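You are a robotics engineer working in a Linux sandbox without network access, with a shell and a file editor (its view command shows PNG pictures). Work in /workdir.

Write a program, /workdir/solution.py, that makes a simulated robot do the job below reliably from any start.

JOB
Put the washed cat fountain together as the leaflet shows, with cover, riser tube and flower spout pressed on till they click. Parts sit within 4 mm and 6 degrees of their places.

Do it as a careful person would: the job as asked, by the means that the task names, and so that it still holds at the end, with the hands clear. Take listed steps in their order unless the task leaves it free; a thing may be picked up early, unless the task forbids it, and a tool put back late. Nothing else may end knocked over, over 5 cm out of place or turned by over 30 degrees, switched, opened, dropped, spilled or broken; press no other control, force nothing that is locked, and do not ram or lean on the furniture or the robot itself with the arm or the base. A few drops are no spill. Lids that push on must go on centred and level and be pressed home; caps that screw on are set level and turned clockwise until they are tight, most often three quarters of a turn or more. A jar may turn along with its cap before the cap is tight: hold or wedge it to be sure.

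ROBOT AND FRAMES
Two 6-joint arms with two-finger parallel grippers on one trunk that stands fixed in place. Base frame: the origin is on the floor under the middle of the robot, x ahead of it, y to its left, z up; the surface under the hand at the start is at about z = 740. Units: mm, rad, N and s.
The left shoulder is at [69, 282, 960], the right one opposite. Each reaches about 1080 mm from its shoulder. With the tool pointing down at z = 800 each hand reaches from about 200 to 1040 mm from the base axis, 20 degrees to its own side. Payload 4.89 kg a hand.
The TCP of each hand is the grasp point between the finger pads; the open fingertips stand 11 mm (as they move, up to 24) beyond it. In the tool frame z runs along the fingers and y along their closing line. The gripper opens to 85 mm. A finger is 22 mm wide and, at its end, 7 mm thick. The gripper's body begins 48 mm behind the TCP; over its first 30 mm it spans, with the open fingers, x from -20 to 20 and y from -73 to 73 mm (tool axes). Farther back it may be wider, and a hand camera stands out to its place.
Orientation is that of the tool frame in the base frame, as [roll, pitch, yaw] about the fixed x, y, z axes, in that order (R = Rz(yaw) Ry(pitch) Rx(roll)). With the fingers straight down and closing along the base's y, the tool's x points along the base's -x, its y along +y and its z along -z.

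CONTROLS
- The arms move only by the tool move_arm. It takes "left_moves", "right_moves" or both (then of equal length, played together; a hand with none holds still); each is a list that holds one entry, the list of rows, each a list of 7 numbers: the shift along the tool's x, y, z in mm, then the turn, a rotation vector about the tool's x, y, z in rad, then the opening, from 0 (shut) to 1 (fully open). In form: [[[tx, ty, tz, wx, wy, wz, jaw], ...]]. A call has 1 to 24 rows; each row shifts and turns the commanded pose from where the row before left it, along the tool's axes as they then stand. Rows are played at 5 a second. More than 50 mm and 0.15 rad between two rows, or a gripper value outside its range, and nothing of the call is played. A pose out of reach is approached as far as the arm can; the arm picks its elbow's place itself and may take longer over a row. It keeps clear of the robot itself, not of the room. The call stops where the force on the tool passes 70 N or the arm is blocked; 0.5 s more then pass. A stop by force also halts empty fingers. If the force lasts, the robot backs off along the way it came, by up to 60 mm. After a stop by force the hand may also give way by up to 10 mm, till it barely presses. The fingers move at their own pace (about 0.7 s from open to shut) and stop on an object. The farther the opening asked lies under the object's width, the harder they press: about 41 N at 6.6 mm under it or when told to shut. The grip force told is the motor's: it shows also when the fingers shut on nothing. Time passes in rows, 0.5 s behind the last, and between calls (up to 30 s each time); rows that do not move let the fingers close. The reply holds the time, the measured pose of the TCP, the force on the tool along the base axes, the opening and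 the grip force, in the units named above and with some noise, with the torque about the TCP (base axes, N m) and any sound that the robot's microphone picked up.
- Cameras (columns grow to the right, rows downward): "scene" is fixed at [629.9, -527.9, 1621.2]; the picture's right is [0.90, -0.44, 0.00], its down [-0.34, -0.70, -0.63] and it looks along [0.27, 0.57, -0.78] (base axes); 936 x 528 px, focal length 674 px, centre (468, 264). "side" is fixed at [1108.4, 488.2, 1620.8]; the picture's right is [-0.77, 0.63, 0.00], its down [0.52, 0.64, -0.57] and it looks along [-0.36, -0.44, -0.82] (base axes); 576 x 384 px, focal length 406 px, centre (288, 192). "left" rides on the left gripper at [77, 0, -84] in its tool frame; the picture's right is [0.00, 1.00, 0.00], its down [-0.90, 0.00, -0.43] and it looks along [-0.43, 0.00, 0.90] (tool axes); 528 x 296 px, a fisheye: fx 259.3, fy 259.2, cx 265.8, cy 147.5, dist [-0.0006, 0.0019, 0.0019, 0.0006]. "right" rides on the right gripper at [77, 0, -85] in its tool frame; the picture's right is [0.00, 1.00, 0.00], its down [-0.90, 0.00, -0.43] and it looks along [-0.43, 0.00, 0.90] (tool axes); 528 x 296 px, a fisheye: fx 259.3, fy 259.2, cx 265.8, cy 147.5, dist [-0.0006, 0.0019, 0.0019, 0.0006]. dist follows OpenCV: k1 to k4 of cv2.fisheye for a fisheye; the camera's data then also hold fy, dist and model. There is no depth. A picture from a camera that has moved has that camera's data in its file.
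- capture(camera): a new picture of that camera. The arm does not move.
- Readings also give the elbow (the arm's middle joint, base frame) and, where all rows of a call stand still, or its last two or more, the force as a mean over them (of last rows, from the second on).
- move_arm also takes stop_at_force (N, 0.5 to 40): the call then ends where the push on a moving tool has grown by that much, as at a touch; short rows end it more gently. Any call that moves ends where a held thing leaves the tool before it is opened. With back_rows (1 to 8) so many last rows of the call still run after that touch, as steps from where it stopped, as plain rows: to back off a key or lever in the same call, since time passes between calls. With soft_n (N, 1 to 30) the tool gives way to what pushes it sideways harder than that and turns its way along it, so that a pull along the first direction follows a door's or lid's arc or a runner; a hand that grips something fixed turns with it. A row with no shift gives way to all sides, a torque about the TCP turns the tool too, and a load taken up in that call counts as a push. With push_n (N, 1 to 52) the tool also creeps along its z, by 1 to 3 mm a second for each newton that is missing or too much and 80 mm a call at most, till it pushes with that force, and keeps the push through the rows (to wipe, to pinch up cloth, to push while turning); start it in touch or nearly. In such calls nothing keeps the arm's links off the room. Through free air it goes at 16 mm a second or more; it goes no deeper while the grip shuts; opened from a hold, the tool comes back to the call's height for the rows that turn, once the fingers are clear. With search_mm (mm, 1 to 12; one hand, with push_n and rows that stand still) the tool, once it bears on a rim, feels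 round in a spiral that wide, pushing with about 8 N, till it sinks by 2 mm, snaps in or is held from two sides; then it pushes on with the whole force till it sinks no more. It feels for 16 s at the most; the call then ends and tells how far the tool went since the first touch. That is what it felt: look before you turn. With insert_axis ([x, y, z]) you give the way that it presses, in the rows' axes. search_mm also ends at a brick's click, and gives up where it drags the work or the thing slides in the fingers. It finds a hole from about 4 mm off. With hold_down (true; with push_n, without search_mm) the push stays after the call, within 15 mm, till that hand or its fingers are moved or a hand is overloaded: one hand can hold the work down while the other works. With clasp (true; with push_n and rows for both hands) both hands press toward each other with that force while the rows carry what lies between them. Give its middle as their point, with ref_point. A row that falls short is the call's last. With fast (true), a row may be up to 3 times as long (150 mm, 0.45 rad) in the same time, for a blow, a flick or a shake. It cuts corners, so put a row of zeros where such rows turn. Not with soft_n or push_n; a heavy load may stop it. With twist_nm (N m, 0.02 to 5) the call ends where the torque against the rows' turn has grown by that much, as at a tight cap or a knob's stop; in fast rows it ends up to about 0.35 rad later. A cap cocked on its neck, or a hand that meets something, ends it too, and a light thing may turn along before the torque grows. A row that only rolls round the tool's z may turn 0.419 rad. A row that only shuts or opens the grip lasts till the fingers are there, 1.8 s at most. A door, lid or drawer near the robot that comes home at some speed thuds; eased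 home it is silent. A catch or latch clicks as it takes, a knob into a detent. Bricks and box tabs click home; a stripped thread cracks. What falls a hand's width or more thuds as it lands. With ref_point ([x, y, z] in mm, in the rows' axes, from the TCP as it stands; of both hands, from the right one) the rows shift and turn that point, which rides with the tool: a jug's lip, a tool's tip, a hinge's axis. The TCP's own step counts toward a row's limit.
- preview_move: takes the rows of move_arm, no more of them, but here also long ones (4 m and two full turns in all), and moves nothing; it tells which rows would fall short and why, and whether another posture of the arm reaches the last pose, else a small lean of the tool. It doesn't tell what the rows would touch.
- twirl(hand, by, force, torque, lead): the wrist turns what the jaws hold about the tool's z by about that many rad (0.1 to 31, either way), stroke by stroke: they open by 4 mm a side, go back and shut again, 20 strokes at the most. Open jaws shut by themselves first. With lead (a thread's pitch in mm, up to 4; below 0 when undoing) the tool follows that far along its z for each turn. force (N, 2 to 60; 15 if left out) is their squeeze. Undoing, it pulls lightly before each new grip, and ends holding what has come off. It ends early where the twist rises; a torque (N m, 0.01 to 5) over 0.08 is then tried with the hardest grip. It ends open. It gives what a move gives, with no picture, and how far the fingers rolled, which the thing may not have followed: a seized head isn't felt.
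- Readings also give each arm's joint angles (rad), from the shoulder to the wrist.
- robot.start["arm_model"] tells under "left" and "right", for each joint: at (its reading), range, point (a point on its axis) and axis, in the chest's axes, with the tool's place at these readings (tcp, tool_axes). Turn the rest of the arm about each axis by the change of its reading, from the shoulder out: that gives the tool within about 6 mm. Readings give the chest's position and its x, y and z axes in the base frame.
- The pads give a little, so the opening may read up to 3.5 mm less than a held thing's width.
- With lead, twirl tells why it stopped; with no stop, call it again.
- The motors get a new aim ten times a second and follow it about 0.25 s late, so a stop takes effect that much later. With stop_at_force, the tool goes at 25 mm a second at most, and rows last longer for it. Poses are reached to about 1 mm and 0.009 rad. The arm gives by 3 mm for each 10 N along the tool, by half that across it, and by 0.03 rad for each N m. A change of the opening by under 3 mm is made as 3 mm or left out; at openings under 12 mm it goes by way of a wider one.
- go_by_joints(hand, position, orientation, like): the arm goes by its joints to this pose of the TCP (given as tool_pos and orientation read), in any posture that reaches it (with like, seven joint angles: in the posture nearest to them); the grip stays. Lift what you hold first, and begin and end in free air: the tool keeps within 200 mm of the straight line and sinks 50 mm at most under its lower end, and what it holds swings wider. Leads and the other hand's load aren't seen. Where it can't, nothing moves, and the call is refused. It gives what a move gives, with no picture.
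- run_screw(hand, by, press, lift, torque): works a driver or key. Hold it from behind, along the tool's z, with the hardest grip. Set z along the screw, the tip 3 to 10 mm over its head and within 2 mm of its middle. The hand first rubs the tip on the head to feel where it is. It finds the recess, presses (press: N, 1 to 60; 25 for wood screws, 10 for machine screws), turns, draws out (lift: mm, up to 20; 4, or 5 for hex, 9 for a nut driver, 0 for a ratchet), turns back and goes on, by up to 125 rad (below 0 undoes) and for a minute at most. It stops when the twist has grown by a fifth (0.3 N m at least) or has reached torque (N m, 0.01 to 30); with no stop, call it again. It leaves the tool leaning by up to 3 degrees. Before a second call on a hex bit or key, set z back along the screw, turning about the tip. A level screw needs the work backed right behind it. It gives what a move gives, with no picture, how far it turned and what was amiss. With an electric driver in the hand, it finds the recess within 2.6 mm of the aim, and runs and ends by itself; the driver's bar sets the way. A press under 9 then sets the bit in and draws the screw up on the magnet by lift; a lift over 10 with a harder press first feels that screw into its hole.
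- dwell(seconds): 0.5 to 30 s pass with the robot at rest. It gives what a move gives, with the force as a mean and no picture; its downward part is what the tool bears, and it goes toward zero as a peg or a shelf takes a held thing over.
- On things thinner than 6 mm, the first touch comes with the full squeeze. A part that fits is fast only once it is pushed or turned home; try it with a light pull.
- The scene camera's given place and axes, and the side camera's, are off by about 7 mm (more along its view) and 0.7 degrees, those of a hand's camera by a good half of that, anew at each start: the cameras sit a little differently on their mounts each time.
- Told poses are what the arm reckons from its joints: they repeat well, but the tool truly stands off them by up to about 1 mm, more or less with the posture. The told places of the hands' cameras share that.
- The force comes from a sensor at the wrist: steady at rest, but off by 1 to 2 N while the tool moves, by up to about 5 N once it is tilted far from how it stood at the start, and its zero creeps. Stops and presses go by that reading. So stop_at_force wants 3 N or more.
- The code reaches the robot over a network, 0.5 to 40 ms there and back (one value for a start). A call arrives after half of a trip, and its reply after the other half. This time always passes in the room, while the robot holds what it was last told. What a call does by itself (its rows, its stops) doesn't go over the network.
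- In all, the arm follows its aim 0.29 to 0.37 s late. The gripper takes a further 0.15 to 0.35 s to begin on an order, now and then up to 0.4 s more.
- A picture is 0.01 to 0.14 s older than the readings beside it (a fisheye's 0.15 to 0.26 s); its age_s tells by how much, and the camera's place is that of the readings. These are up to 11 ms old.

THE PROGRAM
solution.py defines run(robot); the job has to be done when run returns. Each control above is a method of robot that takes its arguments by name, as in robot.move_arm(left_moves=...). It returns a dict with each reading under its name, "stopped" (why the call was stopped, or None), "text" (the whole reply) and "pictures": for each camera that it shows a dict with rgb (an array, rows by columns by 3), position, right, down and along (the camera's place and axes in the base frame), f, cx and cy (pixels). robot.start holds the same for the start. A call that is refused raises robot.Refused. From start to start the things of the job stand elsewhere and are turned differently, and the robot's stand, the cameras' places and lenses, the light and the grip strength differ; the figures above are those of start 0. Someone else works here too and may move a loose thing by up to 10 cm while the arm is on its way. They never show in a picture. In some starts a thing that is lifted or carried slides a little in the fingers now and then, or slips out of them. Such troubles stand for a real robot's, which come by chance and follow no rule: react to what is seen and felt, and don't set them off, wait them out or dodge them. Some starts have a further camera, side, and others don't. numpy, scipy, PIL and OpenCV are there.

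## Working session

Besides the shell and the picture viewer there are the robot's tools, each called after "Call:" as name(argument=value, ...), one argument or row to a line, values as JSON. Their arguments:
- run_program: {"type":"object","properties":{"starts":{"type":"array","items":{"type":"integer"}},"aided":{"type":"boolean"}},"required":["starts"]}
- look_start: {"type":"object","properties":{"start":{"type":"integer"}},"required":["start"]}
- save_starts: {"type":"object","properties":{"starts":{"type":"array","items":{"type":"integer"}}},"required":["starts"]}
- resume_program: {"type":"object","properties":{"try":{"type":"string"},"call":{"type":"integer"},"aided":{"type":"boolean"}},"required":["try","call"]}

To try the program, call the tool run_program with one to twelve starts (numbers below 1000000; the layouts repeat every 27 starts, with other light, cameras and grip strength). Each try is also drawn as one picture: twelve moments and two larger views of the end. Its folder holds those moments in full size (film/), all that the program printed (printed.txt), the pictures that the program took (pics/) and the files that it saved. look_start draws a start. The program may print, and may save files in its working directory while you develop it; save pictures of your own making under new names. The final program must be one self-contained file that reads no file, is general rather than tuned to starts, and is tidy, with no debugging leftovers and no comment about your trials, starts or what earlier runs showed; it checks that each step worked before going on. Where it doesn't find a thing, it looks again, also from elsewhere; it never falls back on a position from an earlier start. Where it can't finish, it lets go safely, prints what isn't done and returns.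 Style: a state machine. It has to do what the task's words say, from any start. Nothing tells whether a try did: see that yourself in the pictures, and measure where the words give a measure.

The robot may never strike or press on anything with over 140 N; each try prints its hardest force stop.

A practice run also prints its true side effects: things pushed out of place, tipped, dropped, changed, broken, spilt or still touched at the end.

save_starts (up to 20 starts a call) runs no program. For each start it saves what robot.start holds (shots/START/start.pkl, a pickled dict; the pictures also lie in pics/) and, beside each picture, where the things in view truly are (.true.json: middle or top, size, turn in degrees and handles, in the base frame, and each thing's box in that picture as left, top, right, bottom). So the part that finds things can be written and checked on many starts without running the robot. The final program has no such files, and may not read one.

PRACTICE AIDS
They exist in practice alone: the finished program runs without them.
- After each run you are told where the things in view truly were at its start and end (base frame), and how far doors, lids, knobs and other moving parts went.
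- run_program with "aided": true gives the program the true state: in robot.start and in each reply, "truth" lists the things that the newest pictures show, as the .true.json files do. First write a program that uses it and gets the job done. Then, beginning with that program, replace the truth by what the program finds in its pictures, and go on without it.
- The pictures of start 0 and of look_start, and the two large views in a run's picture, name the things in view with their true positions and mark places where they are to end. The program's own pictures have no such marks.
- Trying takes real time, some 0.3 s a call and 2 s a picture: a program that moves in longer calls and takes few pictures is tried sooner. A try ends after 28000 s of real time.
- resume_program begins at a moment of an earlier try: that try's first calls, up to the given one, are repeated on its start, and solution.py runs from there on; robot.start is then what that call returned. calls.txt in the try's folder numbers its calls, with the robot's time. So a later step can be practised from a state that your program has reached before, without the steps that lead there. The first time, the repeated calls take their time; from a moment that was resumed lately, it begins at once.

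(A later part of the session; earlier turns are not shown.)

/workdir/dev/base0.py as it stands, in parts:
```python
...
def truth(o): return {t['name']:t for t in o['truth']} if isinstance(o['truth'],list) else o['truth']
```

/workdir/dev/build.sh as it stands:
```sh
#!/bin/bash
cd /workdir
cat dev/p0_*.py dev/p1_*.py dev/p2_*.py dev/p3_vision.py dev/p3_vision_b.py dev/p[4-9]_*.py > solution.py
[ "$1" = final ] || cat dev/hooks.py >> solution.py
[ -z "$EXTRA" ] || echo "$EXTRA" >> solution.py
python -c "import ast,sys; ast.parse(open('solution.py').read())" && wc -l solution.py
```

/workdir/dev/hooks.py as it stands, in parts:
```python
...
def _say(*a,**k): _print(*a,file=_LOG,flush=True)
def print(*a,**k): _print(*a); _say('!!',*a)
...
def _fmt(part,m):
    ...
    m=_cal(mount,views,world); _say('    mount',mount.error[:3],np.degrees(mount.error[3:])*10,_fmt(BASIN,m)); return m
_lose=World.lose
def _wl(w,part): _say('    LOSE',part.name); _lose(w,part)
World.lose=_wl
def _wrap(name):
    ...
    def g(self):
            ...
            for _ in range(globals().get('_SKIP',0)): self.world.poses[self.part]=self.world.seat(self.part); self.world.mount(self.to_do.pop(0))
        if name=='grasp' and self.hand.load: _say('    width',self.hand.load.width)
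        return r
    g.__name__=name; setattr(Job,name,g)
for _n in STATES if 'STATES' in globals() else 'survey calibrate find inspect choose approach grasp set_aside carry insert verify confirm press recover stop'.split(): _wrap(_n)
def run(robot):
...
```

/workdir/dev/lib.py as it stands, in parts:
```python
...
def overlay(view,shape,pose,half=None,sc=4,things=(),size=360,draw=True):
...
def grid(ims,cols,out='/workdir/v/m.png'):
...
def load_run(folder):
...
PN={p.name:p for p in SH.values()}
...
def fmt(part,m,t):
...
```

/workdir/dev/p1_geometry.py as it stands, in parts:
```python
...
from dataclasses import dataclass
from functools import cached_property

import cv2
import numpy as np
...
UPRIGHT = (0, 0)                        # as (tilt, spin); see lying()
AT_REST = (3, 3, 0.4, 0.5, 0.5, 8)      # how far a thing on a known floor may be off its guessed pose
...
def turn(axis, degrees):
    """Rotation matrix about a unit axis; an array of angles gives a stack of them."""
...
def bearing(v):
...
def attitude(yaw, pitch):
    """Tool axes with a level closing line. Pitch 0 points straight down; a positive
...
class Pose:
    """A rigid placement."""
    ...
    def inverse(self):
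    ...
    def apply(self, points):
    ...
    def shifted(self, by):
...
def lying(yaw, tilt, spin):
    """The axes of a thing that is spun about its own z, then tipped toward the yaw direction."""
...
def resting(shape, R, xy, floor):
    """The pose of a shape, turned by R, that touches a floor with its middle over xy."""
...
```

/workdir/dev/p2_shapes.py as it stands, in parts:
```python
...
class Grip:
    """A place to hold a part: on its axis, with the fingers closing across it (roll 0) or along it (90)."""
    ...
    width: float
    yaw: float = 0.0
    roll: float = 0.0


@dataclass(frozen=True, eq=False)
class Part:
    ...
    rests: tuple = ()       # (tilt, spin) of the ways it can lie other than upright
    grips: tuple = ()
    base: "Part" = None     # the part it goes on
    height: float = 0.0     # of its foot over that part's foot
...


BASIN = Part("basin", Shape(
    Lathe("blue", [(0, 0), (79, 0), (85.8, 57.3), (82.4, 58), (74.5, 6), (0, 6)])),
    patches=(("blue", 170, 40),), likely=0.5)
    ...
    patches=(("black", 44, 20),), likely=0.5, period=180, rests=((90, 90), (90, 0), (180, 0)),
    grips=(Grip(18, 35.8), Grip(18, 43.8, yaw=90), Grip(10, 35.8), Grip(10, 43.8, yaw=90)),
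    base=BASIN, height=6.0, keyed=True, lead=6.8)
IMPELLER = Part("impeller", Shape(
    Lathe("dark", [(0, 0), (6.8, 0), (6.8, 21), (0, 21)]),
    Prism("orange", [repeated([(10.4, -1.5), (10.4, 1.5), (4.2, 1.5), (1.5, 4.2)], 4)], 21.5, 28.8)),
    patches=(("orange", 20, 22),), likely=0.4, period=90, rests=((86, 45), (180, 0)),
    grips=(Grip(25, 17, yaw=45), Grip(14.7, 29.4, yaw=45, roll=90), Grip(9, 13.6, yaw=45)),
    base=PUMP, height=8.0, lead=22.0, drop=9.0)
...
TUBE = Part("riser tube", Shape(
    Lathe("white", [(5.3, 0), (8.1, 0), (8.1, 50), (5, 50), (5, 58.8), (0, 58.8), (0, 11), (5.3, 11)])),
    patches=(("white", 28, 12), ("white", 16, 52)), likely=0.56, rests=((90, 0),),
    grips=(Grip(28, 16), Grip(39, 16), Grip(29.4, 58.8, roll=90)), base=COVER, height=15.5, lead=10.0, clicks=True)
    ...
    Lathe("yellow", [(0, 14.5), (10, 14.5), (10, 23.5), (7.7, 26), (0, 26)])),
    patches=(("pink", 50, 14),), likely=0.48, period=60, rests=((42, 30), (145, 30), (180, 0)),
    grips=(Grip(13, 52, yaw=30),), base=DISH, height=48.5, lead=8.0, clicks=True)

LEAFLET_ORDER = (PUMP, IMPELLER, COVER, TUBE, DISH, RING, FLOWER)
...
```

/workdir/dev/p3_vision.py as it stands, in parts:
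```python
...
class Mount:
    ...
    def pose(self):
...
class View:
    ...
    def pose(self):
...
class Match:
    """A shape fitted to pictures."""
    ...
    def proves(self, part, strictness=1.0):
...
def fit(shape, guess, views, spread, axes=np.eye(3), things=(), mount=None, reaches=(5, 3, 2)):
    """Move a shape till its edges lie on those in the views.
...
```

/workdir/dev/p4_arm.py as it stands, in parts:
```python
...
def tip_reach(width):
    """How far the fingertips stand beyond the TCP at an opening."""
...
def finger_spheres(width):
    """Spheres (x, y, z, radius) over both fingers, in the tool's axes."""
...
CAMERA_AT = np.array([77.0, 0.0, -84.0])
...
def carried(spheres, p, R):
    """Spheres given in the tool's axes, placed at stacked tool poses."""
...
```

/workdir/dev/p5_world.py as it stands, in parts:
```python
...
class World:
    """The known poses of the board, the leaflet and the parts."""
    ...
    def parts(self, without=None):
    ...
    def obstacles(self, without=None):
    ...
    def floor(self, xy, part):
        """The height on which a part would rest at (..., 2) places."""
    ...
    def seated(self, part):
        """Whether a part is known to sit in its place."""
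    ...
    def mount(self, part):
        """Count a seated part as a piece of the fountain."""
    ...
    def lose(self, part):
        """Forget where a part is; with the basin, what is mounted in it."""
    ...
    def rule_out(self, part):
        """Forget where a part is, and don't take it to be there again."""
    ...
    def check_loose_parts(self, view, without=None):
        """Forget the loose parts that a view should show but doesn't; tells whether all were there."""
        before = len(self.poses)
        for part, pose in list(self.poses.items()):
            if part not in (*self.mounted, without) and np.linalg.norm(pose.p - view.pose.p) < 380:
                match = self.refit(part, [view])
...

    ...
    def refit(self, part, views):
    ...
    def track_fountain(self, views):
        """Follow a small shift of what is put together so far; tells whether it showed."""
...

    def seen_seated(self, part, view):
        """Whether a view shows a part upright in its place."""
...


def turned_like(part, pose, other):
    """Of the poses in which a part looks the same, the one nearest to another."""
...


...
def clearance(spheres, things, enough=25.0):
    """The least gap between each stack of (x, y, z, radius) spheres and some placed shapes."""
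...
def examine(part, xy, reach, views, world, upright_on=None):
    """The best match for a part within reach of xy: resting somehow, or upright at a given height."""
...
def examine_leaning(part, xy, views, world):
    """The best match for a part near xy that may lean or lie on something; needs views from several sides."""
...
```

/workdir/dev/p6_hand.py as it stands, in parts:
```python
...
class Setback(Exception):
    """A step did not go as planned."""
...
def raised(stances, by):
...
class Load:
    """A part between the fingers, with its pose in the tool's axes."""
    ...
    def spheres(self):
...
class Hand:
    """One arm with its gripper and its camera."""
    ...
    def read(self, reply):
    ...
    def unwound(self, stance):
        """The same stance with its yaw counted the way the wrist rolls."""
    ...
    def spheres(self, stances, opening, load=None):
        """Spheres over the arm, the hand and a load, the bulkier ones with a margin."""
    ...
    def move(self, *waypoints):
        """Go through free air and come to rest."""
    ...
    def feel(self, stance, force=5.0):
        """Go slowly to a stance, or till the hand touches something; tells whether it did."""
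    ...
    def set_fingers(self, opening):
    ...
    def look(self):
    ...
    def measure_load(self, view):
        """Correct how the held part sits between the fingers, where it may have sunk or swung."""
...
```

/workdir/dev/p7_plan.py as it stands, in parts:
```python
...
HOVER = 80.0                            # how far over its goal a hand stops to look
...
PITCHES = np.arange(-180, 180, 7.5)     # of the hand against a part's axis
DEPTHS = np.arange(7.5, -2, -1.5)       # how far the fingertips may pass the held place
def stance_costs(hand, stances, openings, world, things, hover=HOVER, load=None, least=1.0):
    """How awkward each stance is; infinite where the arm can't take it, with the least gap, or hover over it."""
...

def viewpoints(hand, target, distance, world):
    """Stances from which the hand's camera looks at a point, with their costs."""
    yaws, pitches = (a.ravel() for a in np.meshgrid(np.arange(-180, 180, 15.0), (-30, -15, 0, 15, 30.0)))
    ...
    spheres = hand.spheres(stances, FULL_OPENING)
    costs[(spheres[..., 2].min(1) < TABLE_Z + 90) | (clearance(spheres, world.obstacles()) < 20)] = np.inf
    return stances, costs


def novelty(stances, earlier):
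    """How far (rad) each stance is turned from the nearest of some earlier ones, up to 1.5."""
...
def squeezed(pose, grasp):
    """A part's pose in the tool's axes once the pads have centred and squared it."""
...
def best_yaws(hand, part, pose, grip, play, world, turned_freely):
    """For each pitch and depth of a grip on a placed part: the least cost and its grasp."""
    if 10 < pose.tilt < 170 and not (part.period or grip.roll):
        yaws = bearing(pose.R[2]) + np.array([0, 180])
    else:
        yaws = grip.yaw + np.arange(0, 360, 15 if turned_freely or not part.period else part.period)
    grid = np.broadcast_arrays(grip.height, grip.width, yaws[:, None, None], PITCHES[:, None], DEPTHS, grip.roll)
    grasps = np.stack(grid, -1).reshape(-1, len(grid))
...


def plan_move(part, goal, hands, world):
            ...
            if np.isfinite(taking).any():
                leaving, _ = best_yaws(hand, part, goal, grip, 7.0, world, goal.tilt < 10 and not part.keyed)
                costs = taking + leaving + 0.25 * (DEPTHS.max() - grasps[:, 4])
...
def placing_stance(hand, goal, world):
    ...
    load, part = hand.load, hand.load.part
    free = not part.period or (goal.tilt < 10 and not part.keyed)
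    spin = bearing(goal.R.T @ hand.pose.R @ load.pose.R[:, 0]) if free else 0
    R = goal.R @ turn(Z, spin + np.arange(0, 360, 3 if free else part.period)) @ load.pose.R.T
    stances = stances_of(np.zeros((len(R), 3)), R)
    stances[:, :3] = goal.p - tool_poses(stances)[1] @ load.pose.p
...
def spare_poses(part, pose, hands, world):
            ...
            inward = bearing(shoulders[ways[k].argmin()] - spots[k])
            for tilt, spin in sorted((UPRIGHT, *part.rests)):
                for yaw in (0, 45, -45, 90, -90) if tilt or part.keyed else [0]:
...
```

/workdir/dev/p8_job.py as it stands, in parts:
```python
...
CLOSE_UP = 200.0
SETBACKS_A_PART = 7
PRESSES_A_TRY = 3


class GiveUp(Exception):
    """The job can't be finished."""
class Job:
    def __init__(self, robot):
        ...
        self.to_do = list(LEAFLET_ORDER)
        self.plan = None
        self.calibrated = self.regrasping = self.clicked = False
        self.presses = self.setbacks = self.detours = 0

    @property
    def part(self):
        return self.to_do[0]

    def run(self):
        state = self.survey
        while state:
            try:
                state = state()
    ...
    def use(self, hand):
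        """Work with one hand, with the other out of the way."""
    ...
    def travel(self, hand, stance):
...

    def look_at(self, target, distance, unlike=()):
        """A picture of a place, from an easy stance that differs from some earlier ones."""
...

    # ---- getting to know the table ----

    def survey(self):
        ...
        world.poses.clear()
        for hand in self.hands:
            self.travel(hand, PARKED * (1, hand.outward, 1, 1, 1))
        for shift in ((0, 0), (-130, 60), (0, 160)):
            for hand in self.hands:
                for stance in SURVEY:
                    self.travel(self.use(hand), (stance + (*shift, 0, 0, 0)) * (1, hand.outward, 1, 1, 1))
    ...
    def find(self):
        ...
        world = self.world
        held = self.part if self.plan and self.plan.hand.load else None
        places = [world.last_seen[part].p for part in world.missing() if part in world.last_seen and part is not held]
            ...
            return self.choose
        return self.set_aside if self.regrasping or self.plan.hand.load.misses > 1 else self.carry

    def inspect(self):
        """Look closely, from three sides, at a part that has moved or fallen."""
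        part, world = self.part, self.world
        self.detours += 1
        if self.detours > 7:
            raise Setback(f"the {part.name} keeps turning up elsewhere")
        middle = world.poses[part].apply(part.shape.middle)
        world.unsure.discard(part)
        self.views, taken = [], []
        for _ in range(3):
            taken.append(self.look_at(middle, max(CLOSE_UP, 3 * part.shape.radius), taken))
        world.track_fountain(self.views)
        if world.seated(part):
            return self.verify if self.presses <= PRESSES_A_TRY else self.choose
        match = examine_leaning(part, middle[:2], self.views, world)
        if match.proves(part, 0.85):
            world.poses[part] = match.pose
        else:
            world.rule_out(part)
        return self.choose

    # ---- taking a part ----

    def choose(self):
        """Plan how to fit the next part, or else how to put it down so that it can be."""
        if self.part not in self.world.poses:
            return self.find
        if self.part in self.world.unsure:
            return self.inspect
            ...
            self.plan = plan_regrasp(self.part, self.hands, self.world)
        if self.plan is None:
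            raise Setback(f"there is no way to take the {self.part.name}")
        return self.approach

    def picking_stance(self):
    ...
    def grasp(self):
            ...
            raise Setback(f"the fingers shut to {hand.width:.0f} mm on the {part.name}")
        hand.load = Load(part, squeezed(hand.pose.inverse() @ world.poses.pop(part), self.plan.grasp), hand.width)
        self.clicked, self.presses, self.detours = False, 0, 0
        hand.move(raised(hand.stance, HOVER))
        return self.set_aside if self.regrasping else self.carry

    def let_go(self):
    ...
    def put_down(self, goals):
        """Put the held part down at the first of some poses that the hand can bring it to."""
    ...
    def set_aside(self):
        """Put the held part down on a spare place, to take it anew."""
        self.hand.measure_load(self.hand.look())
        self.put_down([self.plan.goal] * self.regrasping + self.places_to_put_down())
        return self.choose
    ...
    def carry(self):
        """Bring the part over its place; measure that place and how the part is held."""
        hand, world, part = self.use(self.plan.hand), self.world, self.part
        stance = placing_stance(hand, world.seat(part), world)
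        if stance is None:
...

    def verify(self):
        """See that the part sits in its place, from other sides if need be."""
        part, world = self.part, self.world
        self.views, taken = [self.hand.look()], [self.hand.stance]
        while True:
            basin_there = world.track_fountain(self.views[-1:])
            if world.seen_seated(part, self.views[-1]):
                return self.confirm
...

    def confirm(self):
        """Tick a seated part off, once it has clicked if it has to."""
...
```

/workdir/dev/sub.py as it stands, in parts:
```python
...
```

```bash
cd /workdir/dev; cat > t_verify.py <<'E'
import re,glob,sys,collections,numpy as np
S=collections.defaultdict(list); B=collections.defaultdict(list); bad=[]
for f in sorted(p for r in sys.argv[1:] for p in glob.glob(f'/workdir/runs/{r}*/log.txt')):
    st=None
    for l in open(f):
        m=re.match(r'([A-Z_]+) \[(.*?)\]',l)
        if m: st,part=m.groups()
        m=re.match(r'\s+examine \[.*?\] (.*?) ([\d.]+) seen ([\d.]+) at .*ERR \[(.*?)\] tilt (\d+)',l)
        if m and st in('VERIFY','CARRY'):
            n,s,seen,e,t=m.groups(); e=np.array(e.split(),float)
            if n=='basin' and float(seen)>.4: B[f.split('/')[-2]].append(np.hypot(*e[:2]))
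            if st=='VERIFY' and n==part:
                if int(t)<=3 and np.linalg.norm(e)<5: S[n].append(float(s))
                else: bad.append((f.split('/')[-2],n,s,e,t))
            elif st=='CARRY' and int(t)<=3: S['base '+n].append(float(s))
for n,s in S.items(): print(n,len(s),np.round(np.percentile(s,[0,3,10,25,50,90]),2))
for b in bad: print(b)
print([(k,round(float(np.sqrt(np.mean(np.square(v)))),1)) for k,v in B.items() if np.sqrt(np.mean(np.square(v)))>1.6])
E
python t_verify.py 023 025 026
```

```text
base basin 173 [0.02 0.49 0.74 0.82 0.89 0.97]
pump 33 [0.56 0.57 0.6  0.65 0.69 0.78]
base pump 65 [0.31 0.49 0.52 0.57 0.63 0.76]
impeller 31 [0.45 0.5  0.57 0.6  0.67 0.79]
cover 64 [0.73 0.79 0.83 0.88 0.9  0.94]
base cover 35 [0.   0.56 0.59 0.76 0.85 0.94]
riser tube 69 [0.5  0.6  0.68 0.96 0.99 1.  ]
base riser tube 32 [0.75 0.83 0.89 0.9  0.99 1.  ]
dish 32 [0.97 0.97 1.   1.   1.   1.  ]
base dish 126 [0.85 0.94 0.97 0.98 0.99 1.  ]
filter ring 31 [0.65 0.67 0.68 0.7  0.74 0.76]
flower spout 62 [0.67 0.71 0.75 0.8  0.84 0.89]
('026_start10', 'pump', '0.54', array([ 0.2,  2.7, -3.8]), '12')
('026_start10', 'impeller', '0.62', array([ 3.2,  1.8, -4.9]), '13')
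('026_start10', 'impeller', '0.71', array([ 2.9,  2.5, -5. ]), '13')
('026_start20', 'impeller', '0.15', array([-50.9, -22.3,  13.8]), '86')
('026_start20', 'impeller', '0.10', array([-46. , -25.6,  13.8]), '86')
('026_start20', 'impeller', '0.21', array([-45.7, -20.7,  13.8]), '86')
('026_start22', 'filter ring', '0.67', array([0.5, 0.3, 0. ]), '180')
('026_start25', 'impeller', '0.20', array([  0.6,   6.7, -14. ]), '92')
('026_start25', 'impeller', '0.21', array([  3.3,   9.2, -14. ]), '92')
('026_start25', 'impeller', '0.21', array([ 12. ,   8.1, -14. ]), '92')
('026_start6', 'pump', '0.50', array([ 1.4,  5. , -6.9]), '29')
('026_start6', 'impeller', '0.55', array([-2.7, -1.1, -4.9]), '18')
('026_start6', 'impeller', '0.45', array([ 2.5,  1.8, -5. ]), '18')
[('025_start36', 1.7), ('025_start38', 25.0), ('025_start39', 1.6), ('026_start10', 3.5), ('026_start20', 24.8)]
```

```bash
cd /workdir/dev; cat > /tmp/a.py <<'E'
exec(open('/workdir/dev/lib.py').read())
ims=[]
for r in ('026_start25','026_start34','026_start20','026_start28'):
    vs,d=load_run(r)
    e=[e for e in d['log'] if e[0]=='leaning' and max(e[4])<len(vs)][-1]; part=PN[e[1]]; pose=Pose(*e[7])
    print(r,part.name,'%.2f'%e[6],fmt(part,Match(pose,e[6],1,0),vs[e[4][-1]].truth[TN[part]]), 'to basin',np.linalg.norm(pose.apply(part.shape.middle)[:2]-e[8]['basin'][0][:2]))
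    ims+=[overlay(vs[n],part.shape,pose,half=60,size=300,draw=k==0) for k,n in enumerate(e[4])]
grid(ims,6)
E
python /tmp/a.py; grep -n 'LOSE basin' ../runs/02[3-6]*/log.txt; grep 'leaning' ../runs/026_start20/log.txt | tail -7 | cut -c1-170;  grep 'leaning' ../runs/026_start28/log.txt | tail -3 | cut -c1-170
```

```text
026_start25 impeller 0.75 0.75 ev 0 tilt 88/86 err [ 0.18  0.48 -0.11] to basin 90.82820407964603
026_start34 impeller 0.54 0.54 ev 0 tilt 87/86 err [-0.58 -0.75  0.38] to basin 60.56706614730183
026_start20 flower spout 0.76 0.76 ev 0 tilt 148/148 err [-0.15 -0.03  0.54] to basin 234.20327330574932
026_start28 cover 0.73 0.73 ev 0 tilt 136/137 err [ 0.16 -0.47 -0.2 ] to basin 38.239075620882986
../runs/025_start38/log.txt:95:    LOSE basin
../runs/026_start20/log.txt:123:    LOSE basin
    leaning [101, 102, 103] flower spout 0.83 seen 1.00 at [785.3 338.4 776.5] tilt 148.5 yaw 180 ERR [-0.4  0.   1.5] tilt 148 dyaw -0
    leaning [105, 106, 107] flower spout 0.87 seen 1.00 at [785.4 338.4 776.3] tilt 148.2 yaw 112 ERR [-0.3  0.   1.4] tilt 148 dyaw -8
    leaning [109, 110, 111] flower spout 0.83 seen 1.00 at [785.3 338.2 776.7] tilt 148.4 yaw 180 ERR [-0.4 -0.1  1.7] tilt 148 dyaw -0
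    leaning [113, 114, 115] flower spout 0.79 seen 1.00 at [785.7 338.4 776.2] tilt 148.5 yaw 180 ERR [-0.1  0.1  1.2] tilt 148 dyaw -0
    leaning [117, 118, 119] flower spout 0.81 seen 1.00 at [785.3 338.3 775.9] tilt 147.7 yaw -180 ERR [-0.4 -0.1  1. ] tilt 148 dyaw 0
    leaning [121, 122, 123] flower spout 0.83 seen 1.00 at [785.4 338.3 776.7] tilt 148.0 yaw 180 ERR [-0.3 -0.1  1.8] tilt 148 dyaw -0
    leaning [125, 126, 127] flower spout 0.76 seen 1.00 at [785.4 338.4 776.6] tilt 148.0 yaw 112 ERR [-0.3  0.   1.7] tilt 148 dyaw -8
    leaning [52, 53, 54] cover 0.77 seen 0.98 at [721.1 -25.7 777.2] tilt 138.7 yaw 120 ERR [-2.1  2.5  3.4] tilt 137
    leaning [56, 57, 58] cover 0.79 seen 0.97 at [720.9 -25.6 777.3] tilt 136.7 yaw 129 ERR [-2.1  2.5  4. ] tilt 137
    leaning [60, 61, 62] cover 0.73 seen 0.97 at [720.9 -25.5 777. ] tilt 136.5 yaw 105 ERR [-2.1  2.5  3.6] tilt 137
```

View /workdir/v/m.png

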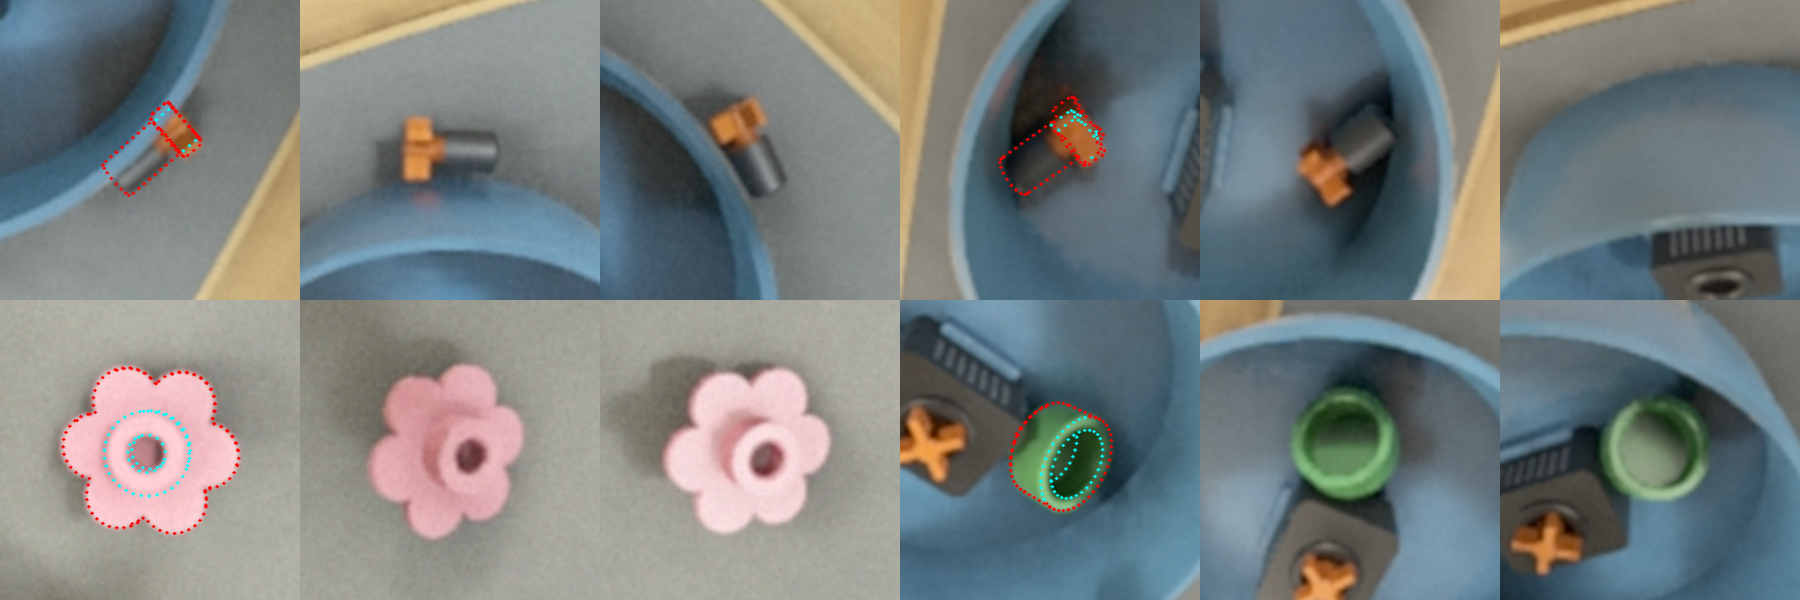

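```bash
cd /workdir/dev; mkdir -p bak26; cp p*.py hooks.py bak26/; cat > /tmp/e.py <<'E'
exec(open('sub.py').read())
sub('p1_geometry.py','from functools import cached_property\n','from functools import cached_property\nfrom itertools import product\n')
sub('p2_shapes.py','''    yaw: float = 0.0
    roll: float = 0.0
''','''    roll: float = 0.0
    yaw: float = 0.0
    period: float = 0.0     # the turn after which it can be held in the same way; 0 if at any yaw
''')
sub('p2_shapes.py','''    grips=(Grip(18, 35.8), Grip(18, 43.8, yaw=90), Grip(10, 35.8), Grip(10, 43.8, yaw=90)),''',
'''    grips=tuple(Grip(height, width, yaw=yaw, period=180) for height in (18, 10) for width, yaw in ((35.8, 0), (43.8, 90))),''')
sub('p2_shapes.py','''grips=(Grip(25, 17, yaw=45), Grip(14.7, 29.4, yaw=45, roll=90), Grip(9, 13.6, yaw=45)),''',
'''grips=(Grip(25, 17, yaw=45, period=90), Grip(14.7, 29.4, roll=90), Grip(9, 13.6)),''')
sub('p7_plan.py','''    if 10 < pose.tilt < 170 and not (part.period or grip.roll):
        yaws = bearing(pose.R[2]) + np.array([0, 180])
    else:
        yaws = grip.yaw + np.arange(0, 360, 15 if turned_freely or not part.period else part.period)
''','''    period = 0 if turned_freely else grip.period
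    if 10 < pose.tilt < 170 and not (period or grip.roll):
        yaws = bearing(pose.R[2]) + np.array([0, 180])
    else:
        yaws = grip.yaw + np.arange(0, 360, period or 15)
''')
sub('p7_plan.py','''goal, grip, 7.0, world, goal.tilt < 10 and not part.keyed)''','''goal, grip, 7.0, world, not part.keyed)''')
sub('p7_plan.py','''    free = not part.period or (goal.tilt < 10 and not part.keyed)
    spin = bearing(goal.R.T @ hand.pose.R @ load.pose.R[:, 0]) if free else 0
    R = goal.R @ turn(Z, spin + np.arange(0, 360, 3 if free else part.period)) @ load.pose.R.T
''','''    as_held = bearing(goal.R.T @ hand.pose.R @ load.pose.R[:, 0])
    spins = np.arange(0, 360, part.period) if part.keyed else as_held + np.arange(0, 360, 3)
    R = goal.R @ turn(Z, spins) @ load.pose.R.T
''')
open('p7_plan.py','a').write('''

def plan_pinch(part, hands, world):
    """Any hold, also askew or off centre, that gets a part out of a tight place: hand, stance and opening."""
    pose, options = world.poses[part], []
    yaws, pitches, aside, across, depths = (a.ravel() for a in np.meshgrid(
        np.arange(-180, 180, 15.0), np.arange(-60, 61, 15.0), (-6, 0, 6), (-4, 0, 4), (6, 3, 0)))
    R = attitude(yaws, pitches)
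    along = (R[:, :, 1] @ pose.axis) ** 2
    for grip, play in product(part.grips, (6, 14)):
        held = np.c_[aside, across, tip_reach(grip.width) - depths]
        p = pose.apply(grip.height * Z) - np.einsum("nij,nj->ni", R, held)
        askew = 1 - along if grip.roll else along
        gap = clearance(carried(finger_spheres(grip.width + play), p, R), [(part.shape, pose)], 2.0)
        doubt = 10 * askew + (2 - gap) + (np.abs(aside) + np.abs(across)) / 5 + (6 - depths) / 3
        good = (askew < 0.6) & (gap > -1)
        stances = np.c_[p, yaws, pitches][good]
        for hand in hands if good.any() else ():
            costs = doubt[good] + stance_costs(hand, stances, (grip.width, grip.width + play), world,
                                               world.obstacles(without=part), least=0.3)
            options.append((costs.min(), hand, hand.unwound(stances[costs.argmin()]), grip.width + play))
    cost, *best = min(options, key=lambda option: option[0], default=[np.inf])
    if not np.isfinite(cost):
        raise Setback(f"there is no way to take the {part.name}")
    return best
''')

# world
sub('p5_world.py','''        """Forget the loose parts that a view should show but doesn't; tells whether all were there."""
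        before = len(self.poses)
        for part, pose in list(self.poses.items()):
            if part not in (*self.mounted, without) and np.linalg.norm(pose.p - view.pose.p) < 380:''','''        """Forget the loose parts that a view should show but doesn't; tells whether all were there."""
        before = len(self.poses)
        for part, pose in list(self.poses.items()):
            if part not in (*self.mounted[1:], without) and np.linalg.norm(pose.p - view.pose.p) < 380:''')
between('p5_world.py','''    def seen_seated(''','''def turned_like''','''    def seen_seated(self, part, view, strictness=1.0):
        """Whether a view shows a part upright in its place."""
        seat = self.seat(part).p
        match = examine(part, seat[:2], 4, [view], self, seat[2])
        if match.proves(part, strictness):
            self.poses[part] = match.pose
        return match.proves(part, strictness) and self.seated(part)

    def settle(self, part, views):
        """Measure from several sides whether a part is seated, rests or leans; tells whether it showed."""
        middle, seat = self.poses[part].apply(part.shape.middle), self.seat(part).p
        match = examine_leaning(part, middle[:2], views, self)
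        if np.linalg.norm((middle - seat)[:2]) < 15 and (guess := examine(part, seat[:2], 4, views, self, seat[2]).pose):
            upright = fit(part.shape, guess, views, AT_REST, things=self.parts(without=part), reaches=(4, 2))
            if upright.score > match.score - 0.08:
                match = upright
        if match.proves(part, 0.85):
            self.poses[part] = match.pose
            self.unsure.discard(part)
        else:
            self.rule_out(part)
        return part in self.poses


''')

# job
sub('p8_job.py','''PRESSES_A_TRY = 3
''','''LIFTS_A_PART = 12
PRESSES_A_TRY = 3
''')
sub('p8_job.py','''        self.plan = None
        self.calibrated = self.regrasping = self.clicked = False
        self.presses = self.setbacks = self.detours = 0

    @property
    def part(self):
        return self.to_do[0]
''','''        self.plan = None
        self.calibrated = self.regrasping = self.clicked = False
        self.presses = self.setbacks = self.detours = self.lifts = 0

    @property
    def part(self):
        return self.to_do[0]

    @property
    def holder(self):
        return next((hand for hand in self.hands if hand.load), None)
''')
sub('p8_job.py','''held = self.part if self.plan and self.plan.hand.load else None''','''held = self.part if self.holder else None''')
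sub('p8_job.py','''self.plan.hand.load.misses > 1''','''self.holder.load.misses > 1''')
sub('p8_job.py','''hand, world, part = self.use(self.plan.hand), self.world, self.part
        stance = placing''','''hand, world, part = self.use(self.holder), self.world, self.part
        stance = placing''')
between('p8_job.py','''    def inspect(self):''','''    # ---- taking a part''','''    def inspect(self):
        """Look closely, from three sides, at a part that may have moved, fallen or missed its place."""
        part, world = self.part, self.world
        self.detours += 1
        if self.detours > 7:
            raise Setback(f"the {part.name} keeps turning up elsewhere")
        middle = world.poses[part].apply(part.shape.middle)
        self.views, taken = [], []
        for _ in range(3):
            taken.append(self.look_at(middle, max(CLOSE_UP, 3 * part.shape.radius), taken, world.parts(without=part)))
        if not self.views:
            raise Setback(f"the {part.name} is out of reach")
        if not world.check_loose_parts(self.views[-1], without=part):
            world.lose(part)
            return self.find
        world.track_fountain(self.views)
        if world.settle(part, self.views) and world.seated(part) and self.presses <= PRESSES_A_TRY:
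            return self.confirm
        return self.choose

''')
sub('p8_job.py','''        if self.plan is None:
            raise Setback(f"there is no way to take the {self.part.name}")
        return self.approach
''','''        return self.approach if self.plan else self.pinch
''')
sub('p8_job.py','''        hand.load = Load(part, squeezed(hand.pose.inverse() @ world.poses.pop(part), self.plan.grasp), hand.width)
        self.clicked, self.presses, self.detours = False, 0, 0
        hand.move(raised(hand.stance, HOVER))
        return self.set_aside if self.regrasping else self.carry
''','''        self.lift(squeezed(hand.pose.inverse() @ world.poses[part], self.plan.grasp))
        return self.set_aside if self.regrasping else self.carry

    def pinch(self):
        """Take a part out of a tight place in any way it comes."""
        hand, stance, opening = plan_pinch(self.part, self.hands, self.world)
        self.use(hand).opening = opening
        self.travel(hand, raised(stance, HOVER))
        hand.feel(stance)
        hand.set_fingers(0)
        if hand.width < 8:
            raise Setback(f"the fingers missed the {self.part.name}")
        self.world.unsure.add(self.part)
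        self.lift(hand.pose.inverse() @ self.world.poses[self.part])
        return self.set_aside

    def lift(self, in_hand):
        hand = self.hand
        hand.load = Load(self.part, in_hand, hand.width)
        del self.world.poses[self.part]
        self.clicked, self.presses, self.detours = False, 0, 0
        self.lifts += 1
        hand.move(raised(hand.stance, HOVER))
''')
sub('p8_job.py','''        if self.part not in self.world.poses:
            return self.find
''','''        if self.lifts >= LIFTS_A_PART:
            raise GiveUp(f"the {self.part.name} was lifted too often in vain")
        if self.part not in self.world.poses:
            return self.find
''')
sub('p8_job.py','''        self.put_down([self.plan.goal] * self.regrasping + self.places_to_put_down())''',
'''        planned = [self.plan.goal] if self.plan and self.regrasping else []
        self.put_down(planned + self.places_to_put_down())''')
sub('p8_job.py','''        self.hand.measure_load(self.hand.look())
''','''        hand = self.use(self.holder)
        hand.measure_load(hand.look())
''')
between('p8_job.py','''    def verify(self):''','''    def confirm''','''    def verify(self):
        """See that the part sits in its place; unless that is plain, inspect it."""
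        view = self.hand.look()
        self.world.track_fountain([view])
        return self.confirm if self.world.seen_seated(self.part, view, 1.25) else self.inspect

''')
sub('p8_job.py','''        self.presses = self.setbacks = self.detours = 0
        self.clicked, self.views''','''        self.presses = self.setbacks = self.detours = self.lifts = 0
        self.clicked, self.views''')
sub('p8_job.py','''        for hand in self.hands:
            if hand.load:
                self.use(hand)
                self.put_down(self.places_to_put_down())
''','''        if self.holder:
            self.use(self.holder)
            self.put_down(self.places_to_put_down())
''')
between('p8_job.py','''    def look_at(''','''    # ---- getting to know''','''    def look_at(self, target, distance, unlike, past=()):
        """A picture of a place, past some things, from an easy stance that differs from some earlier ones."""
        options = []
        for hand in (hand for hand in self.hands if not hand.load):
            stances, costs = viewpoints(hand, target, distance, self.world, past)
            costs += 0.5 * (hand is not self.hand) - novelty(stances, unlike)
            options.append((costs.min(), stances[costs.argmin()], hand))
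        cost, stance, hand = min(options, key=lambda option: option[0])
        if np.isfinite(cost):
            self.travel(self.use(hand), stance)
            self.views.append(hand.look())
        return stance

''')
sub('p7_plan.py','''def viewpoints(hand, target, distance, world):
    """Stances from which the hand's camera looks at a point, with their costs."""''','''def viewpoints(hand, target, distance, world, past=()):
    """Stances from which the hand's camera looks at a point, best past some things, with their costs."""''')
sub('p7_plan.py','''< 20)] = np.inf
    return stances, costs
''','''< 20)] = np.inf
    sights = np.linspace(target, stances[:, :3] + attitude(yaws, pitches) @ CAMERA_AT, 80, axis=1)
    return stances, costs + 2 * (clearance(np.insert(sights, 3, 0, -1), past) < 1)
''')
sub('hooks.py',"approach grasp set_aside","approach grasp pinch set_aside")
sub('hooks.py',"if name=='grasp' and self.hand.load","if name in('grasp','pinch') and self.hand.load")
sub('hooks.py',"_lose=World.lose\n","""_settle=World.settle
def _ws(w,part,views):
    r=_settle(w,part,views); _say('    settled',r,r and (w.seated(part),'%.1f'%w.poses[part].tilt,_fmt(part,w.refit(part,views)))); return r
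World.settle=_ws
_lose=World.lose
""")
E
python /tmp/e.py; ./build.sh
cat > t_pinch.py <<'E'
exec(open('/workdir/dev/t_plan.py').read().split("if __name__")[0])
def tryit(w,part,hands):
    t=time.time(); pose=w.poses[part]; r=chainplan(w,part,hands)
    if r.endswith('NONE'):
        w.poses[part]=pose; t1=time.time()
        try: h,s,o=plan_pinch(part,hands,w); r+=' PINCH %s %s open %.0f t%.1f'%(h.side,s[3:],o,time.time()-t1)
        except Setback: r+=' STUCK'
    return r+' t%.0f'%(time.time()-t)
if sys.argv[1]=='runs':
  for r in sys.argv[2:]:
    vs,d=load_run(r)
    e=[e for e in d['log'] if e[0]=='leaning'][-1]; part=PN[e[1]]
    w=World(); w.board=Pose(*d['board']); w.leaflet=Pose(*d['leaflet']); w.poses={PN[k]:Pose(*q) for k,q in e[8].items()}; w.poses[part]=Pose(*e[7])
    R=R0(); R.start=d['start']; print(r,tryit(w,part,[Hand(R,'left'),Hand(R,'right')]))
else:
  for k in range(int(sys.argv[1]),int(sys.argv[2])):
    rng=np.random.default_rng(k); s=rng.integers(27); w,hands=stored_world(s)
    i=rng.choice([0,1,1,2,2,3,3,5,6]); part=LEAFLET_ORDER[i]
    for p in LEAFLET_ORDER[:i]: w.poses[p]=w.seat(p); w.mount(p)
    inside=rng.random()<.6; rest=(UPRIGHT,*part.rests)[rng.integers(1+len(part.rests))]
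    if part in(TUBE,IMPELLER): rest=part.rests[0]
    for _ in range(3000):
        a=rng.random()*6.283; r=75*rng.random()**.5 if inside else 85+rng.random()*part.shape.radius*1.1
        xy=w.poses[BASIN].p[:2]+r*np.array([np.cos(a),np.sin(a)])
        pose=resting(part.shape,lying(rng.random()*360,*rest),xy,float(w.floor(xy,part)))
        if clearance(Load(part,pose,0).spheres()[None]*(1,1,1,0),w.obstacles(without=part))[0]>-.1*part.shape.radius-.3 and clearance(np.insert(pose.shifted(Z).apply(part.shape.hull),3,0,1)[None],w.obstacles(without=part))[0]>0: break
    else: continue
    w.poses[part]=pose; print(k,s,'in' if inside else 'out','r%.0f'%r,rest,tryit(w,part,hands),flush=True)
E
python t_pinch.py runs 026_start25 026_start34 026_start20 026_start28
```

```text
1957 solution.py
026_start25 imp l p28 d2 r90 c3.4 to 86 > fit l p33 d2 r0 c4.3 t2
026_start34 imp NONE PINCH left [ 45. -15.] open 23 t2.2 t7
026_start20 flo NONE PINCH left [-15.   0.] open 58 t2.0 t33
026_start28 cov NONE PINCH left [-75.   0.] open 46 t2.7 t7
```

```bash
cd /workdir/dev; cat t_flip.py; cat > /tmp/a.py <<'E'
exec(open('/workdir/dev/t_plan.py').read().split("if __name__")[0])
vs,d=load_run('026_start20')
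e=[e for e in d['log'] if e[0]=='leaning'][-1]; part=PN[e[1]]
w=World(); w.board=Pose(*d['board']); w.leaflet=Pose(*d['leaflet']); w.poses={PN[k]:Pose(*q) for k,q in e[8].items()}; w.poses[part]=now=Pose(*e[7])
R=R0(); R.start=d['start']; hands=[Hand(R,'left'),Hand(R,'right')]
def show(pose,grip):
    out=[]
    for h in hands:
        c,g=best_yaws(h,part,pose,grip,7,w,True); c=c.reshape(len(PITCHES),-1)
        out.append({float(p):float(DEPTHS[np.isfinite(r)].max()) for p,r in zip(PITCHES,c) if np.isfinite(r).any()})
    return out
print('low',now.apply(part.shape.hull)[:,2].min())
print(show(now,part.grips[0]))
for t in (42,145):
  for yaw in (180,135,90): print(t,yaw,show(resting(part.shape,lying(yaw,t,30),now.p,749.6),part.grips[0])[0])
E
python /tmp/a.py
```

```text
exec(open('/workdir/dev/t_plan.py').read())
rng=np.random.default_rng(int(sys.argv[2]))
for s in map(int,sys.argv[2:]):
    w,hands=stored_world(s)
    for part in LEAFLET_ORDER:
        xy=w.poses[part].apply(part.shape.middle)[:2]
        for tilt,spin in part.rests if part.name[:3] in sys.argv[1] else ():
            t0=time.time(); yaw=rng.uniform(-180,180)
            w.poses[part]=resting(part.shape,lying(yaw,tilt,spin),xy,float(w.floor(xy,part)))
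            print(s,(tilt,spin),'yaw %.0f'%yaw,chainplan(w,part,hands),'t%.0f'%(time.time()-t0),flush=True)
        w.poses[part]=w.seat(part); w.mount(part)
low 750.4405076152431
[{-180.0: 7.5, -172.5: 7.5, -165.0: 7.5, -157.5: 7.5, -150.0: 7.5, -142.5: 7.5, -135.0: 7.5, -127.5: 7.5, -120.0: 7.5, -112.5: 7.5, 112.5: 7.5, 120.0: 7.5, 127.5: 7.5, 135.0: 7.5, 142.5: 7.5, 150.0: 7.5, 157.5: 7.5, 165.0: 7.5, 172.5: 7.5}, {}]
42 180 {-75.0: 7.5, -67.5: 7.5, -60.0: 7.5, -52.5: 7.5, -45.0: 7.5, -37.5: 7.5, -30.0: 7.5, -22.5: 7.5, -15.0: 7.5, -7.5: 7.5, 0.0: 7.5, 7.5: 3.0}
42 135 {-90.0: 7.5, -82.5: 7.5, -75.0: 7.5, -67.5: 7.5, -60.0: 7.5, -52.5: 7.5, -45.0: 7.5, -37.5: 7.5, -30.0: 7.5, -22.5: 7.5, -15.0: 7.5, -7.5: 7.5, 0.0: 7.5, 7.5: 7.5, 15.0: 7.5, 22.5: 7.5, 30.0: 7.5, 37.5: 7.5, 45.0: 7.5, 52.5: 7.5, 60.0: 7.5, 67.5: 7.5, 75.0: 7.5, 82.5: 7.5, 90.0: 7.5}
42 90 {-90.0: 7.5, -82.5: 7.5, -75.0: 7.5, -67.5: 7.5, -60.0: 7.5, -52.5: 7.5, -45.0: 7.5, -37.5: 7.5, -30.0: 7.5, -22.5: 7.5, -15.0: 7.5, -7.5: 7.5, 0.0: 7.5, 7.5: 7.5, 15.0: 7.5, 22.5: 7.5, 30.0: 7.5, 37.5: 7.5, 45.0: 7.5, 52.5: 7.5, 60.0: 7.5, 67.5: 7.5}
145 180 {-180.0: 7.5, -172.5: 7.5, -165.0: 7.5, -157.5: 7.5, -150.0: 7.5, -142.5: 7.5, -135.0: 7.5, -127.5: 7.5, -120.0: 7.5, -112.5: 7.5, -105.0: 7.5, -97.5: 6.0}
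145 135 {-180.0: 7.5, -172.5: 7.5, -165.0: 7.5, -157.5: 7.5, -150.0: 7.5, -142.5: 7.5, -135.0: 7.5, -127.5: 7.5, -120.0: 7.5, -112.5: 7.5, -105.0: 7.5, -97.5: 6.0, 97.5: 7.5, 105.0: 7.5, 112.5: 7.5, 120.0: 7.5, 127.5: 7.5, 135.0: 7.5, 142.5: 7.5, 150.0: 7.5, 157.5: 7.5, 165.0: 7.5, 172.5: 7.5}
145 90 {-180.0: 7.5, -172.5: 7.5, -165.0: 7.5, -157.5: 7.5, -150.0: 7.5, -142.5: 7.5, -135.0: 7.5, -127.5: 7.5, -120.0: 7.5, -112.5: 7.5, -105.0: 7.5, -97.5: 6.0, 90.0: 7.5, 97.5: 7.5, 105.0: 7.5, 112.5: 7.5, 120.0: 7.5, 127.5: 7.5, 135.0: 7.5, 142.5: 7.5, 150.0: 7.5, 157.5: 7.5, 165.0: 7.5, 172.5: 7.5}
```

```bash
cd /workdir/dev; cat > /tmp/e.py <<'E'
exec(open('sub.py').read())
sub('p2_shapes.py','''    grips: tuple = ()
''','''    tips_from: tuple = ()   # (tilt, spin) in which it can be let go to fall toward upright
    grips: tuple = ()
''')
sub('p2_shapes.py','''rests=((42, 30), (145, 30), (180, 0)),
    grips=''','''rests=((42, 30), (145, 30), (180, 0)),
    tips_from=((60, 30), (72, 30)), grips=''')
sub('p7_plan.py','sorted((UPRIGHT, *part.rests))','sorted((UPRIGHT, *part.rests, *part.tips_from))')
E
python /tmp/e.py; (python t_flip.py flo 0 5 9 20 22 25 > /tmp/p1.txt; python t_pinch.py runs 026_start20 >> /tmp/p1.txt) & python t_pinch.py 0 45 > /tmp/p2.txt; wait; cat /tmp/p1.txt /tmp/p2.txt | cut -c1-120
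```

```text
0 (42, 30) yaw 49 flo fit l p3 d8 r0 c1.7 t1
0 (145, 30) yaw -83 flo l p3 d8 r0 c4.1 to 72 > fit l p-34 d8 r0 c1.7 t35
0 (180, 0) yaw -165 flo l p-60 d4 r0 c5.6 to 72 > fit l p34 d8 r0 c1.7 t16
5 (42, 30) yaw -174 flo fit l p20 d8 r0 c0.6 t1
5 (145, 30) yaw 113 flo l p40 d-2 r0 c7.1 to 42 > fit l p-20 d8 r0 c0.6 t5
5 (180, 0) yaw 149 flo l p-68 d-2 r0 c7.0 to 60 > fit l p-30 d8 r0 c1.2 t16
9 (42, 30) yaw 38 flo fit l p3 d8 r0 c1.5 t0
9 (145, 30) yaw 83 flo l p33 d8 r0 c3.5 to 60 > fit l p-30 d8 r0 c1.2 t5
9 (180, 0) yaw 16 flo l p52 d-2 r0 c7.9 to 60 > fit l p-30 d8 r0 c1.2 t13
20 (42, 30) yaw 157 flo fit l p20 d8 r0 c0.6 t1
20 (145, 30) yaw 114 flo l p40 d8 r0 c4.0 to 42 > fit l p-20 d8 r0 c0.7 t6
20 (180, 0) yaw -179 flo l p-68 d-2 r0 c7.0 to 60 > fit l p-30 d8 r0 c1.2 t17
22 (42, 30) yaw 129 flo fit r p-11 d8 r0 c1.9 t0
22 (145, 30) yaw -168 flo r p-12 d8 r0 c1.4 to 145 > fit r p-70 d3 r0 c7.9 t6
22 (180, 0) yaw 83 flo r p53 d-2 r0 c7.2 to 60 > fit r p-30 d8 r0 c1.3 t13
25 (42, 30) yaw -117 flo fit l p-20 d8 r0 c0.7 t0
25 (145, 30) yaw 131 flo l p33 d8 r0 c3.7 to 60 > fit l p-30 d8 r0 c1.3 t4
25 (180, 0) yaw 15 flo l p-60 d4 r0 c5.5 to 72 > fit l p34 d8 r0 c1.8 t16
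026_start20 flo l p35 d8 r0 c3.6 to 60 > fit l p-30 d8 r0 c1.2 t6
0 22 in r68 (90, 0) ris NONE STUCK t3
1 12 out r102 (0, 0) cov NONE STUCK t2
2 22 in r58 (86, 45) imp NONE PINCH right [-120.  -30.] open 23 t1.1 t3
3 21 in r23 (0, 0) pum fit l p0 d4 r0 c1.0 t0
4 19 in r58 (180, 0) flo l p45 d0 r0 c6.6 to 72 > fit l p-35 d8 r0 c1.8 t33
5 18 out r117 (0, 0) fil fit r p0 d6 r0 c1.2 t1
6 12 in r43 (180, 0) cov l p-38 d6 r0 c4.3 to 90 > fit l p-60 d3 r0 c5.1 t62
7 25 out r113 (90, 0) ris NONE STUCK t2
8 19 out r102 (86, 45) imp r p-19 d3 r0 c2.6 to 86 > fit r p48 d0 r0 c4.3 t7
9 11 in r46 (0, 0) fil fit l p0 d3 r0 c1.5 t2
10 20 in r57 (180, 0) flo l p23 d4 r0 c2.7 to 145 > l p48 d8 r0 c3.4 to 42 > fit l p20 d8 r0 c0.6 t196
11 3 in r46 (86, 45) imp r p-19 d2 r0 c2.9 to 86 > fit r p34 d2 r0 c4.3 t8
12 16 out r103 (86, 45) imp r p19 d3 r0 c5.0 to 0 > fit r p0 d8 r0 c0.3 t7
13 24 out r117 (0, 0) fil fit r p0 d6 r0 c1.4 t1
14 4 in r45 (0, 0) fil fit r p0 d3 r0 c1.5 t2
15 25 out r97 (90, 0) ris r p15 d-2 r90 c4.1 to 90 > fit l p22 d3 r0 c4.4 t2
16 14 in r47 (90, 0) ris l p-0 d0 r0 c3.1 to 90 > fit r p22 d3 r0 c4.4 t7
17 20 in r45 (0, 0) fil fit l p0 d3 r0 c1.6 t1
18 24 out r106 (180, 0) cov l p45 d6 r0 c4.9 to 90 > fit r p52 d2 r0 c5.7 t5
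19 15 out r97 (90, 0) cov r p-15 d8 r0 c0.6 to 90 > fit r p52 d2 r0 c5.1 t4
20 24 in r48 (86, 45) imp l p-11 d3 r0 c2.2 to 86 > fit l p33 d2 r0 c4.3 t10
21 8 out r112 (0, 0) fil fit r p15 d-2 r0 c2.5 t1
22 20 in r51 (180, 0) cov l p-45 d8 r0 c3.3 to 90 > fit r p-60 d3 r0 c5.1 t12
23 0 out r107 (90, 0) ris l p-0 d6 r90 c0.6 to 90 > fit l p22 d3 r0 c4.4 t5
24 10 in r56 (86, 45) imp r p-12 d3 r0 c2.1 to 86 > fit l p33 d2 r0 c4.3 t7
25 13 in r58 (86, 45) imp r p-15 d3 r90 c2.5 to 86 > fit r p34 d2 r0 c4.3 t3
26 23 in r53 (90, 0) cov l p-30 d4 r90 c2.6 to 90 > fit l p52 d2 r0 c5.1 t2
27 0 in r72 (90, 0) ris l p30 d2 r90 c3.1 to 90 > fit l p22 d3 r0 c4.4 t5
28 17 out r116 (90, 0) fil r p-15 d8 r90 c0.3 to 90 > fit l p52 d2 r0 c5.0 t2
29 25 in r46 (0, 0) pum fit l p-8 d2 r0 c3.2 t0
30 2 in r47 (86, 45) imp r p11 d3 r0 c2.2 to 86 > fit r p33 d2 r0 c4.3 t7
31 14 in r60 (145, 30) flo r p40 d-2 r0 c6.8 to 42 > fit r p-20 d8 r0 c0.7 t7
32 23 in r42 (86, 45) imp l p-12 d3 r0 c2.0 to 86 > fit l p33 d2 r0 c4.3 t8
33 23 in r58 (180, 0) cov l p-45 d8 r0 c4.6 to 90 > fit l p52 d2 r0 c5.1 t7
34 1 out r115 (0, 0) pum fit r p-23 d4 r0 c2.1 t0
35 2 in r45 (180, 0) cov r p23 d8 r0 c3.8 to 90 > fit r p-37 d0 r0 c5.8 t12
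36 10 in r43 (86, 45) imp l p0 d4 r90 c1.8 to 86 > fit l p34 d2 r0 c4.3 t4
37 4 out r96 (90, 0) ris r p15 d3 r90 c1.5 to 90 > fit r p22 d3 r0 c4.4 t5
38 6 in r53 (90, 0) cov NONE PINCH right [-30.  15.] open 38 t1.6 t4
39 26 in r57 (180, 0) cov l p-45 d8 r0 c4.7 to 90 > fit r p52 d2 r0 c5.1 t9
40 15 out r108 (90, 0) ris NONE PINCH left [ 45. -15.] open 73 t1.4 t3
41 17 out r110 (145, 30) flo r p3 d3 r0 c5.4 to 72 > fit r p-35 d8 r0 c1.8 t10
42 2 in r74 (90, 0) ris l p-15 d3 r90 c2.2 to 90 > fit r p22 d3 r0 c4.4 t5
43 13 in r73 (90, 0) ris l p-0 d4 r90 c1.5 to 90 > fit r p22 d3 r0 c4.4 t4
44 18 in r44 (86, 45) imp l p4 d3 r0 c1.8 to 86 > fit l p49 d0 r0 c4.3 t7
```

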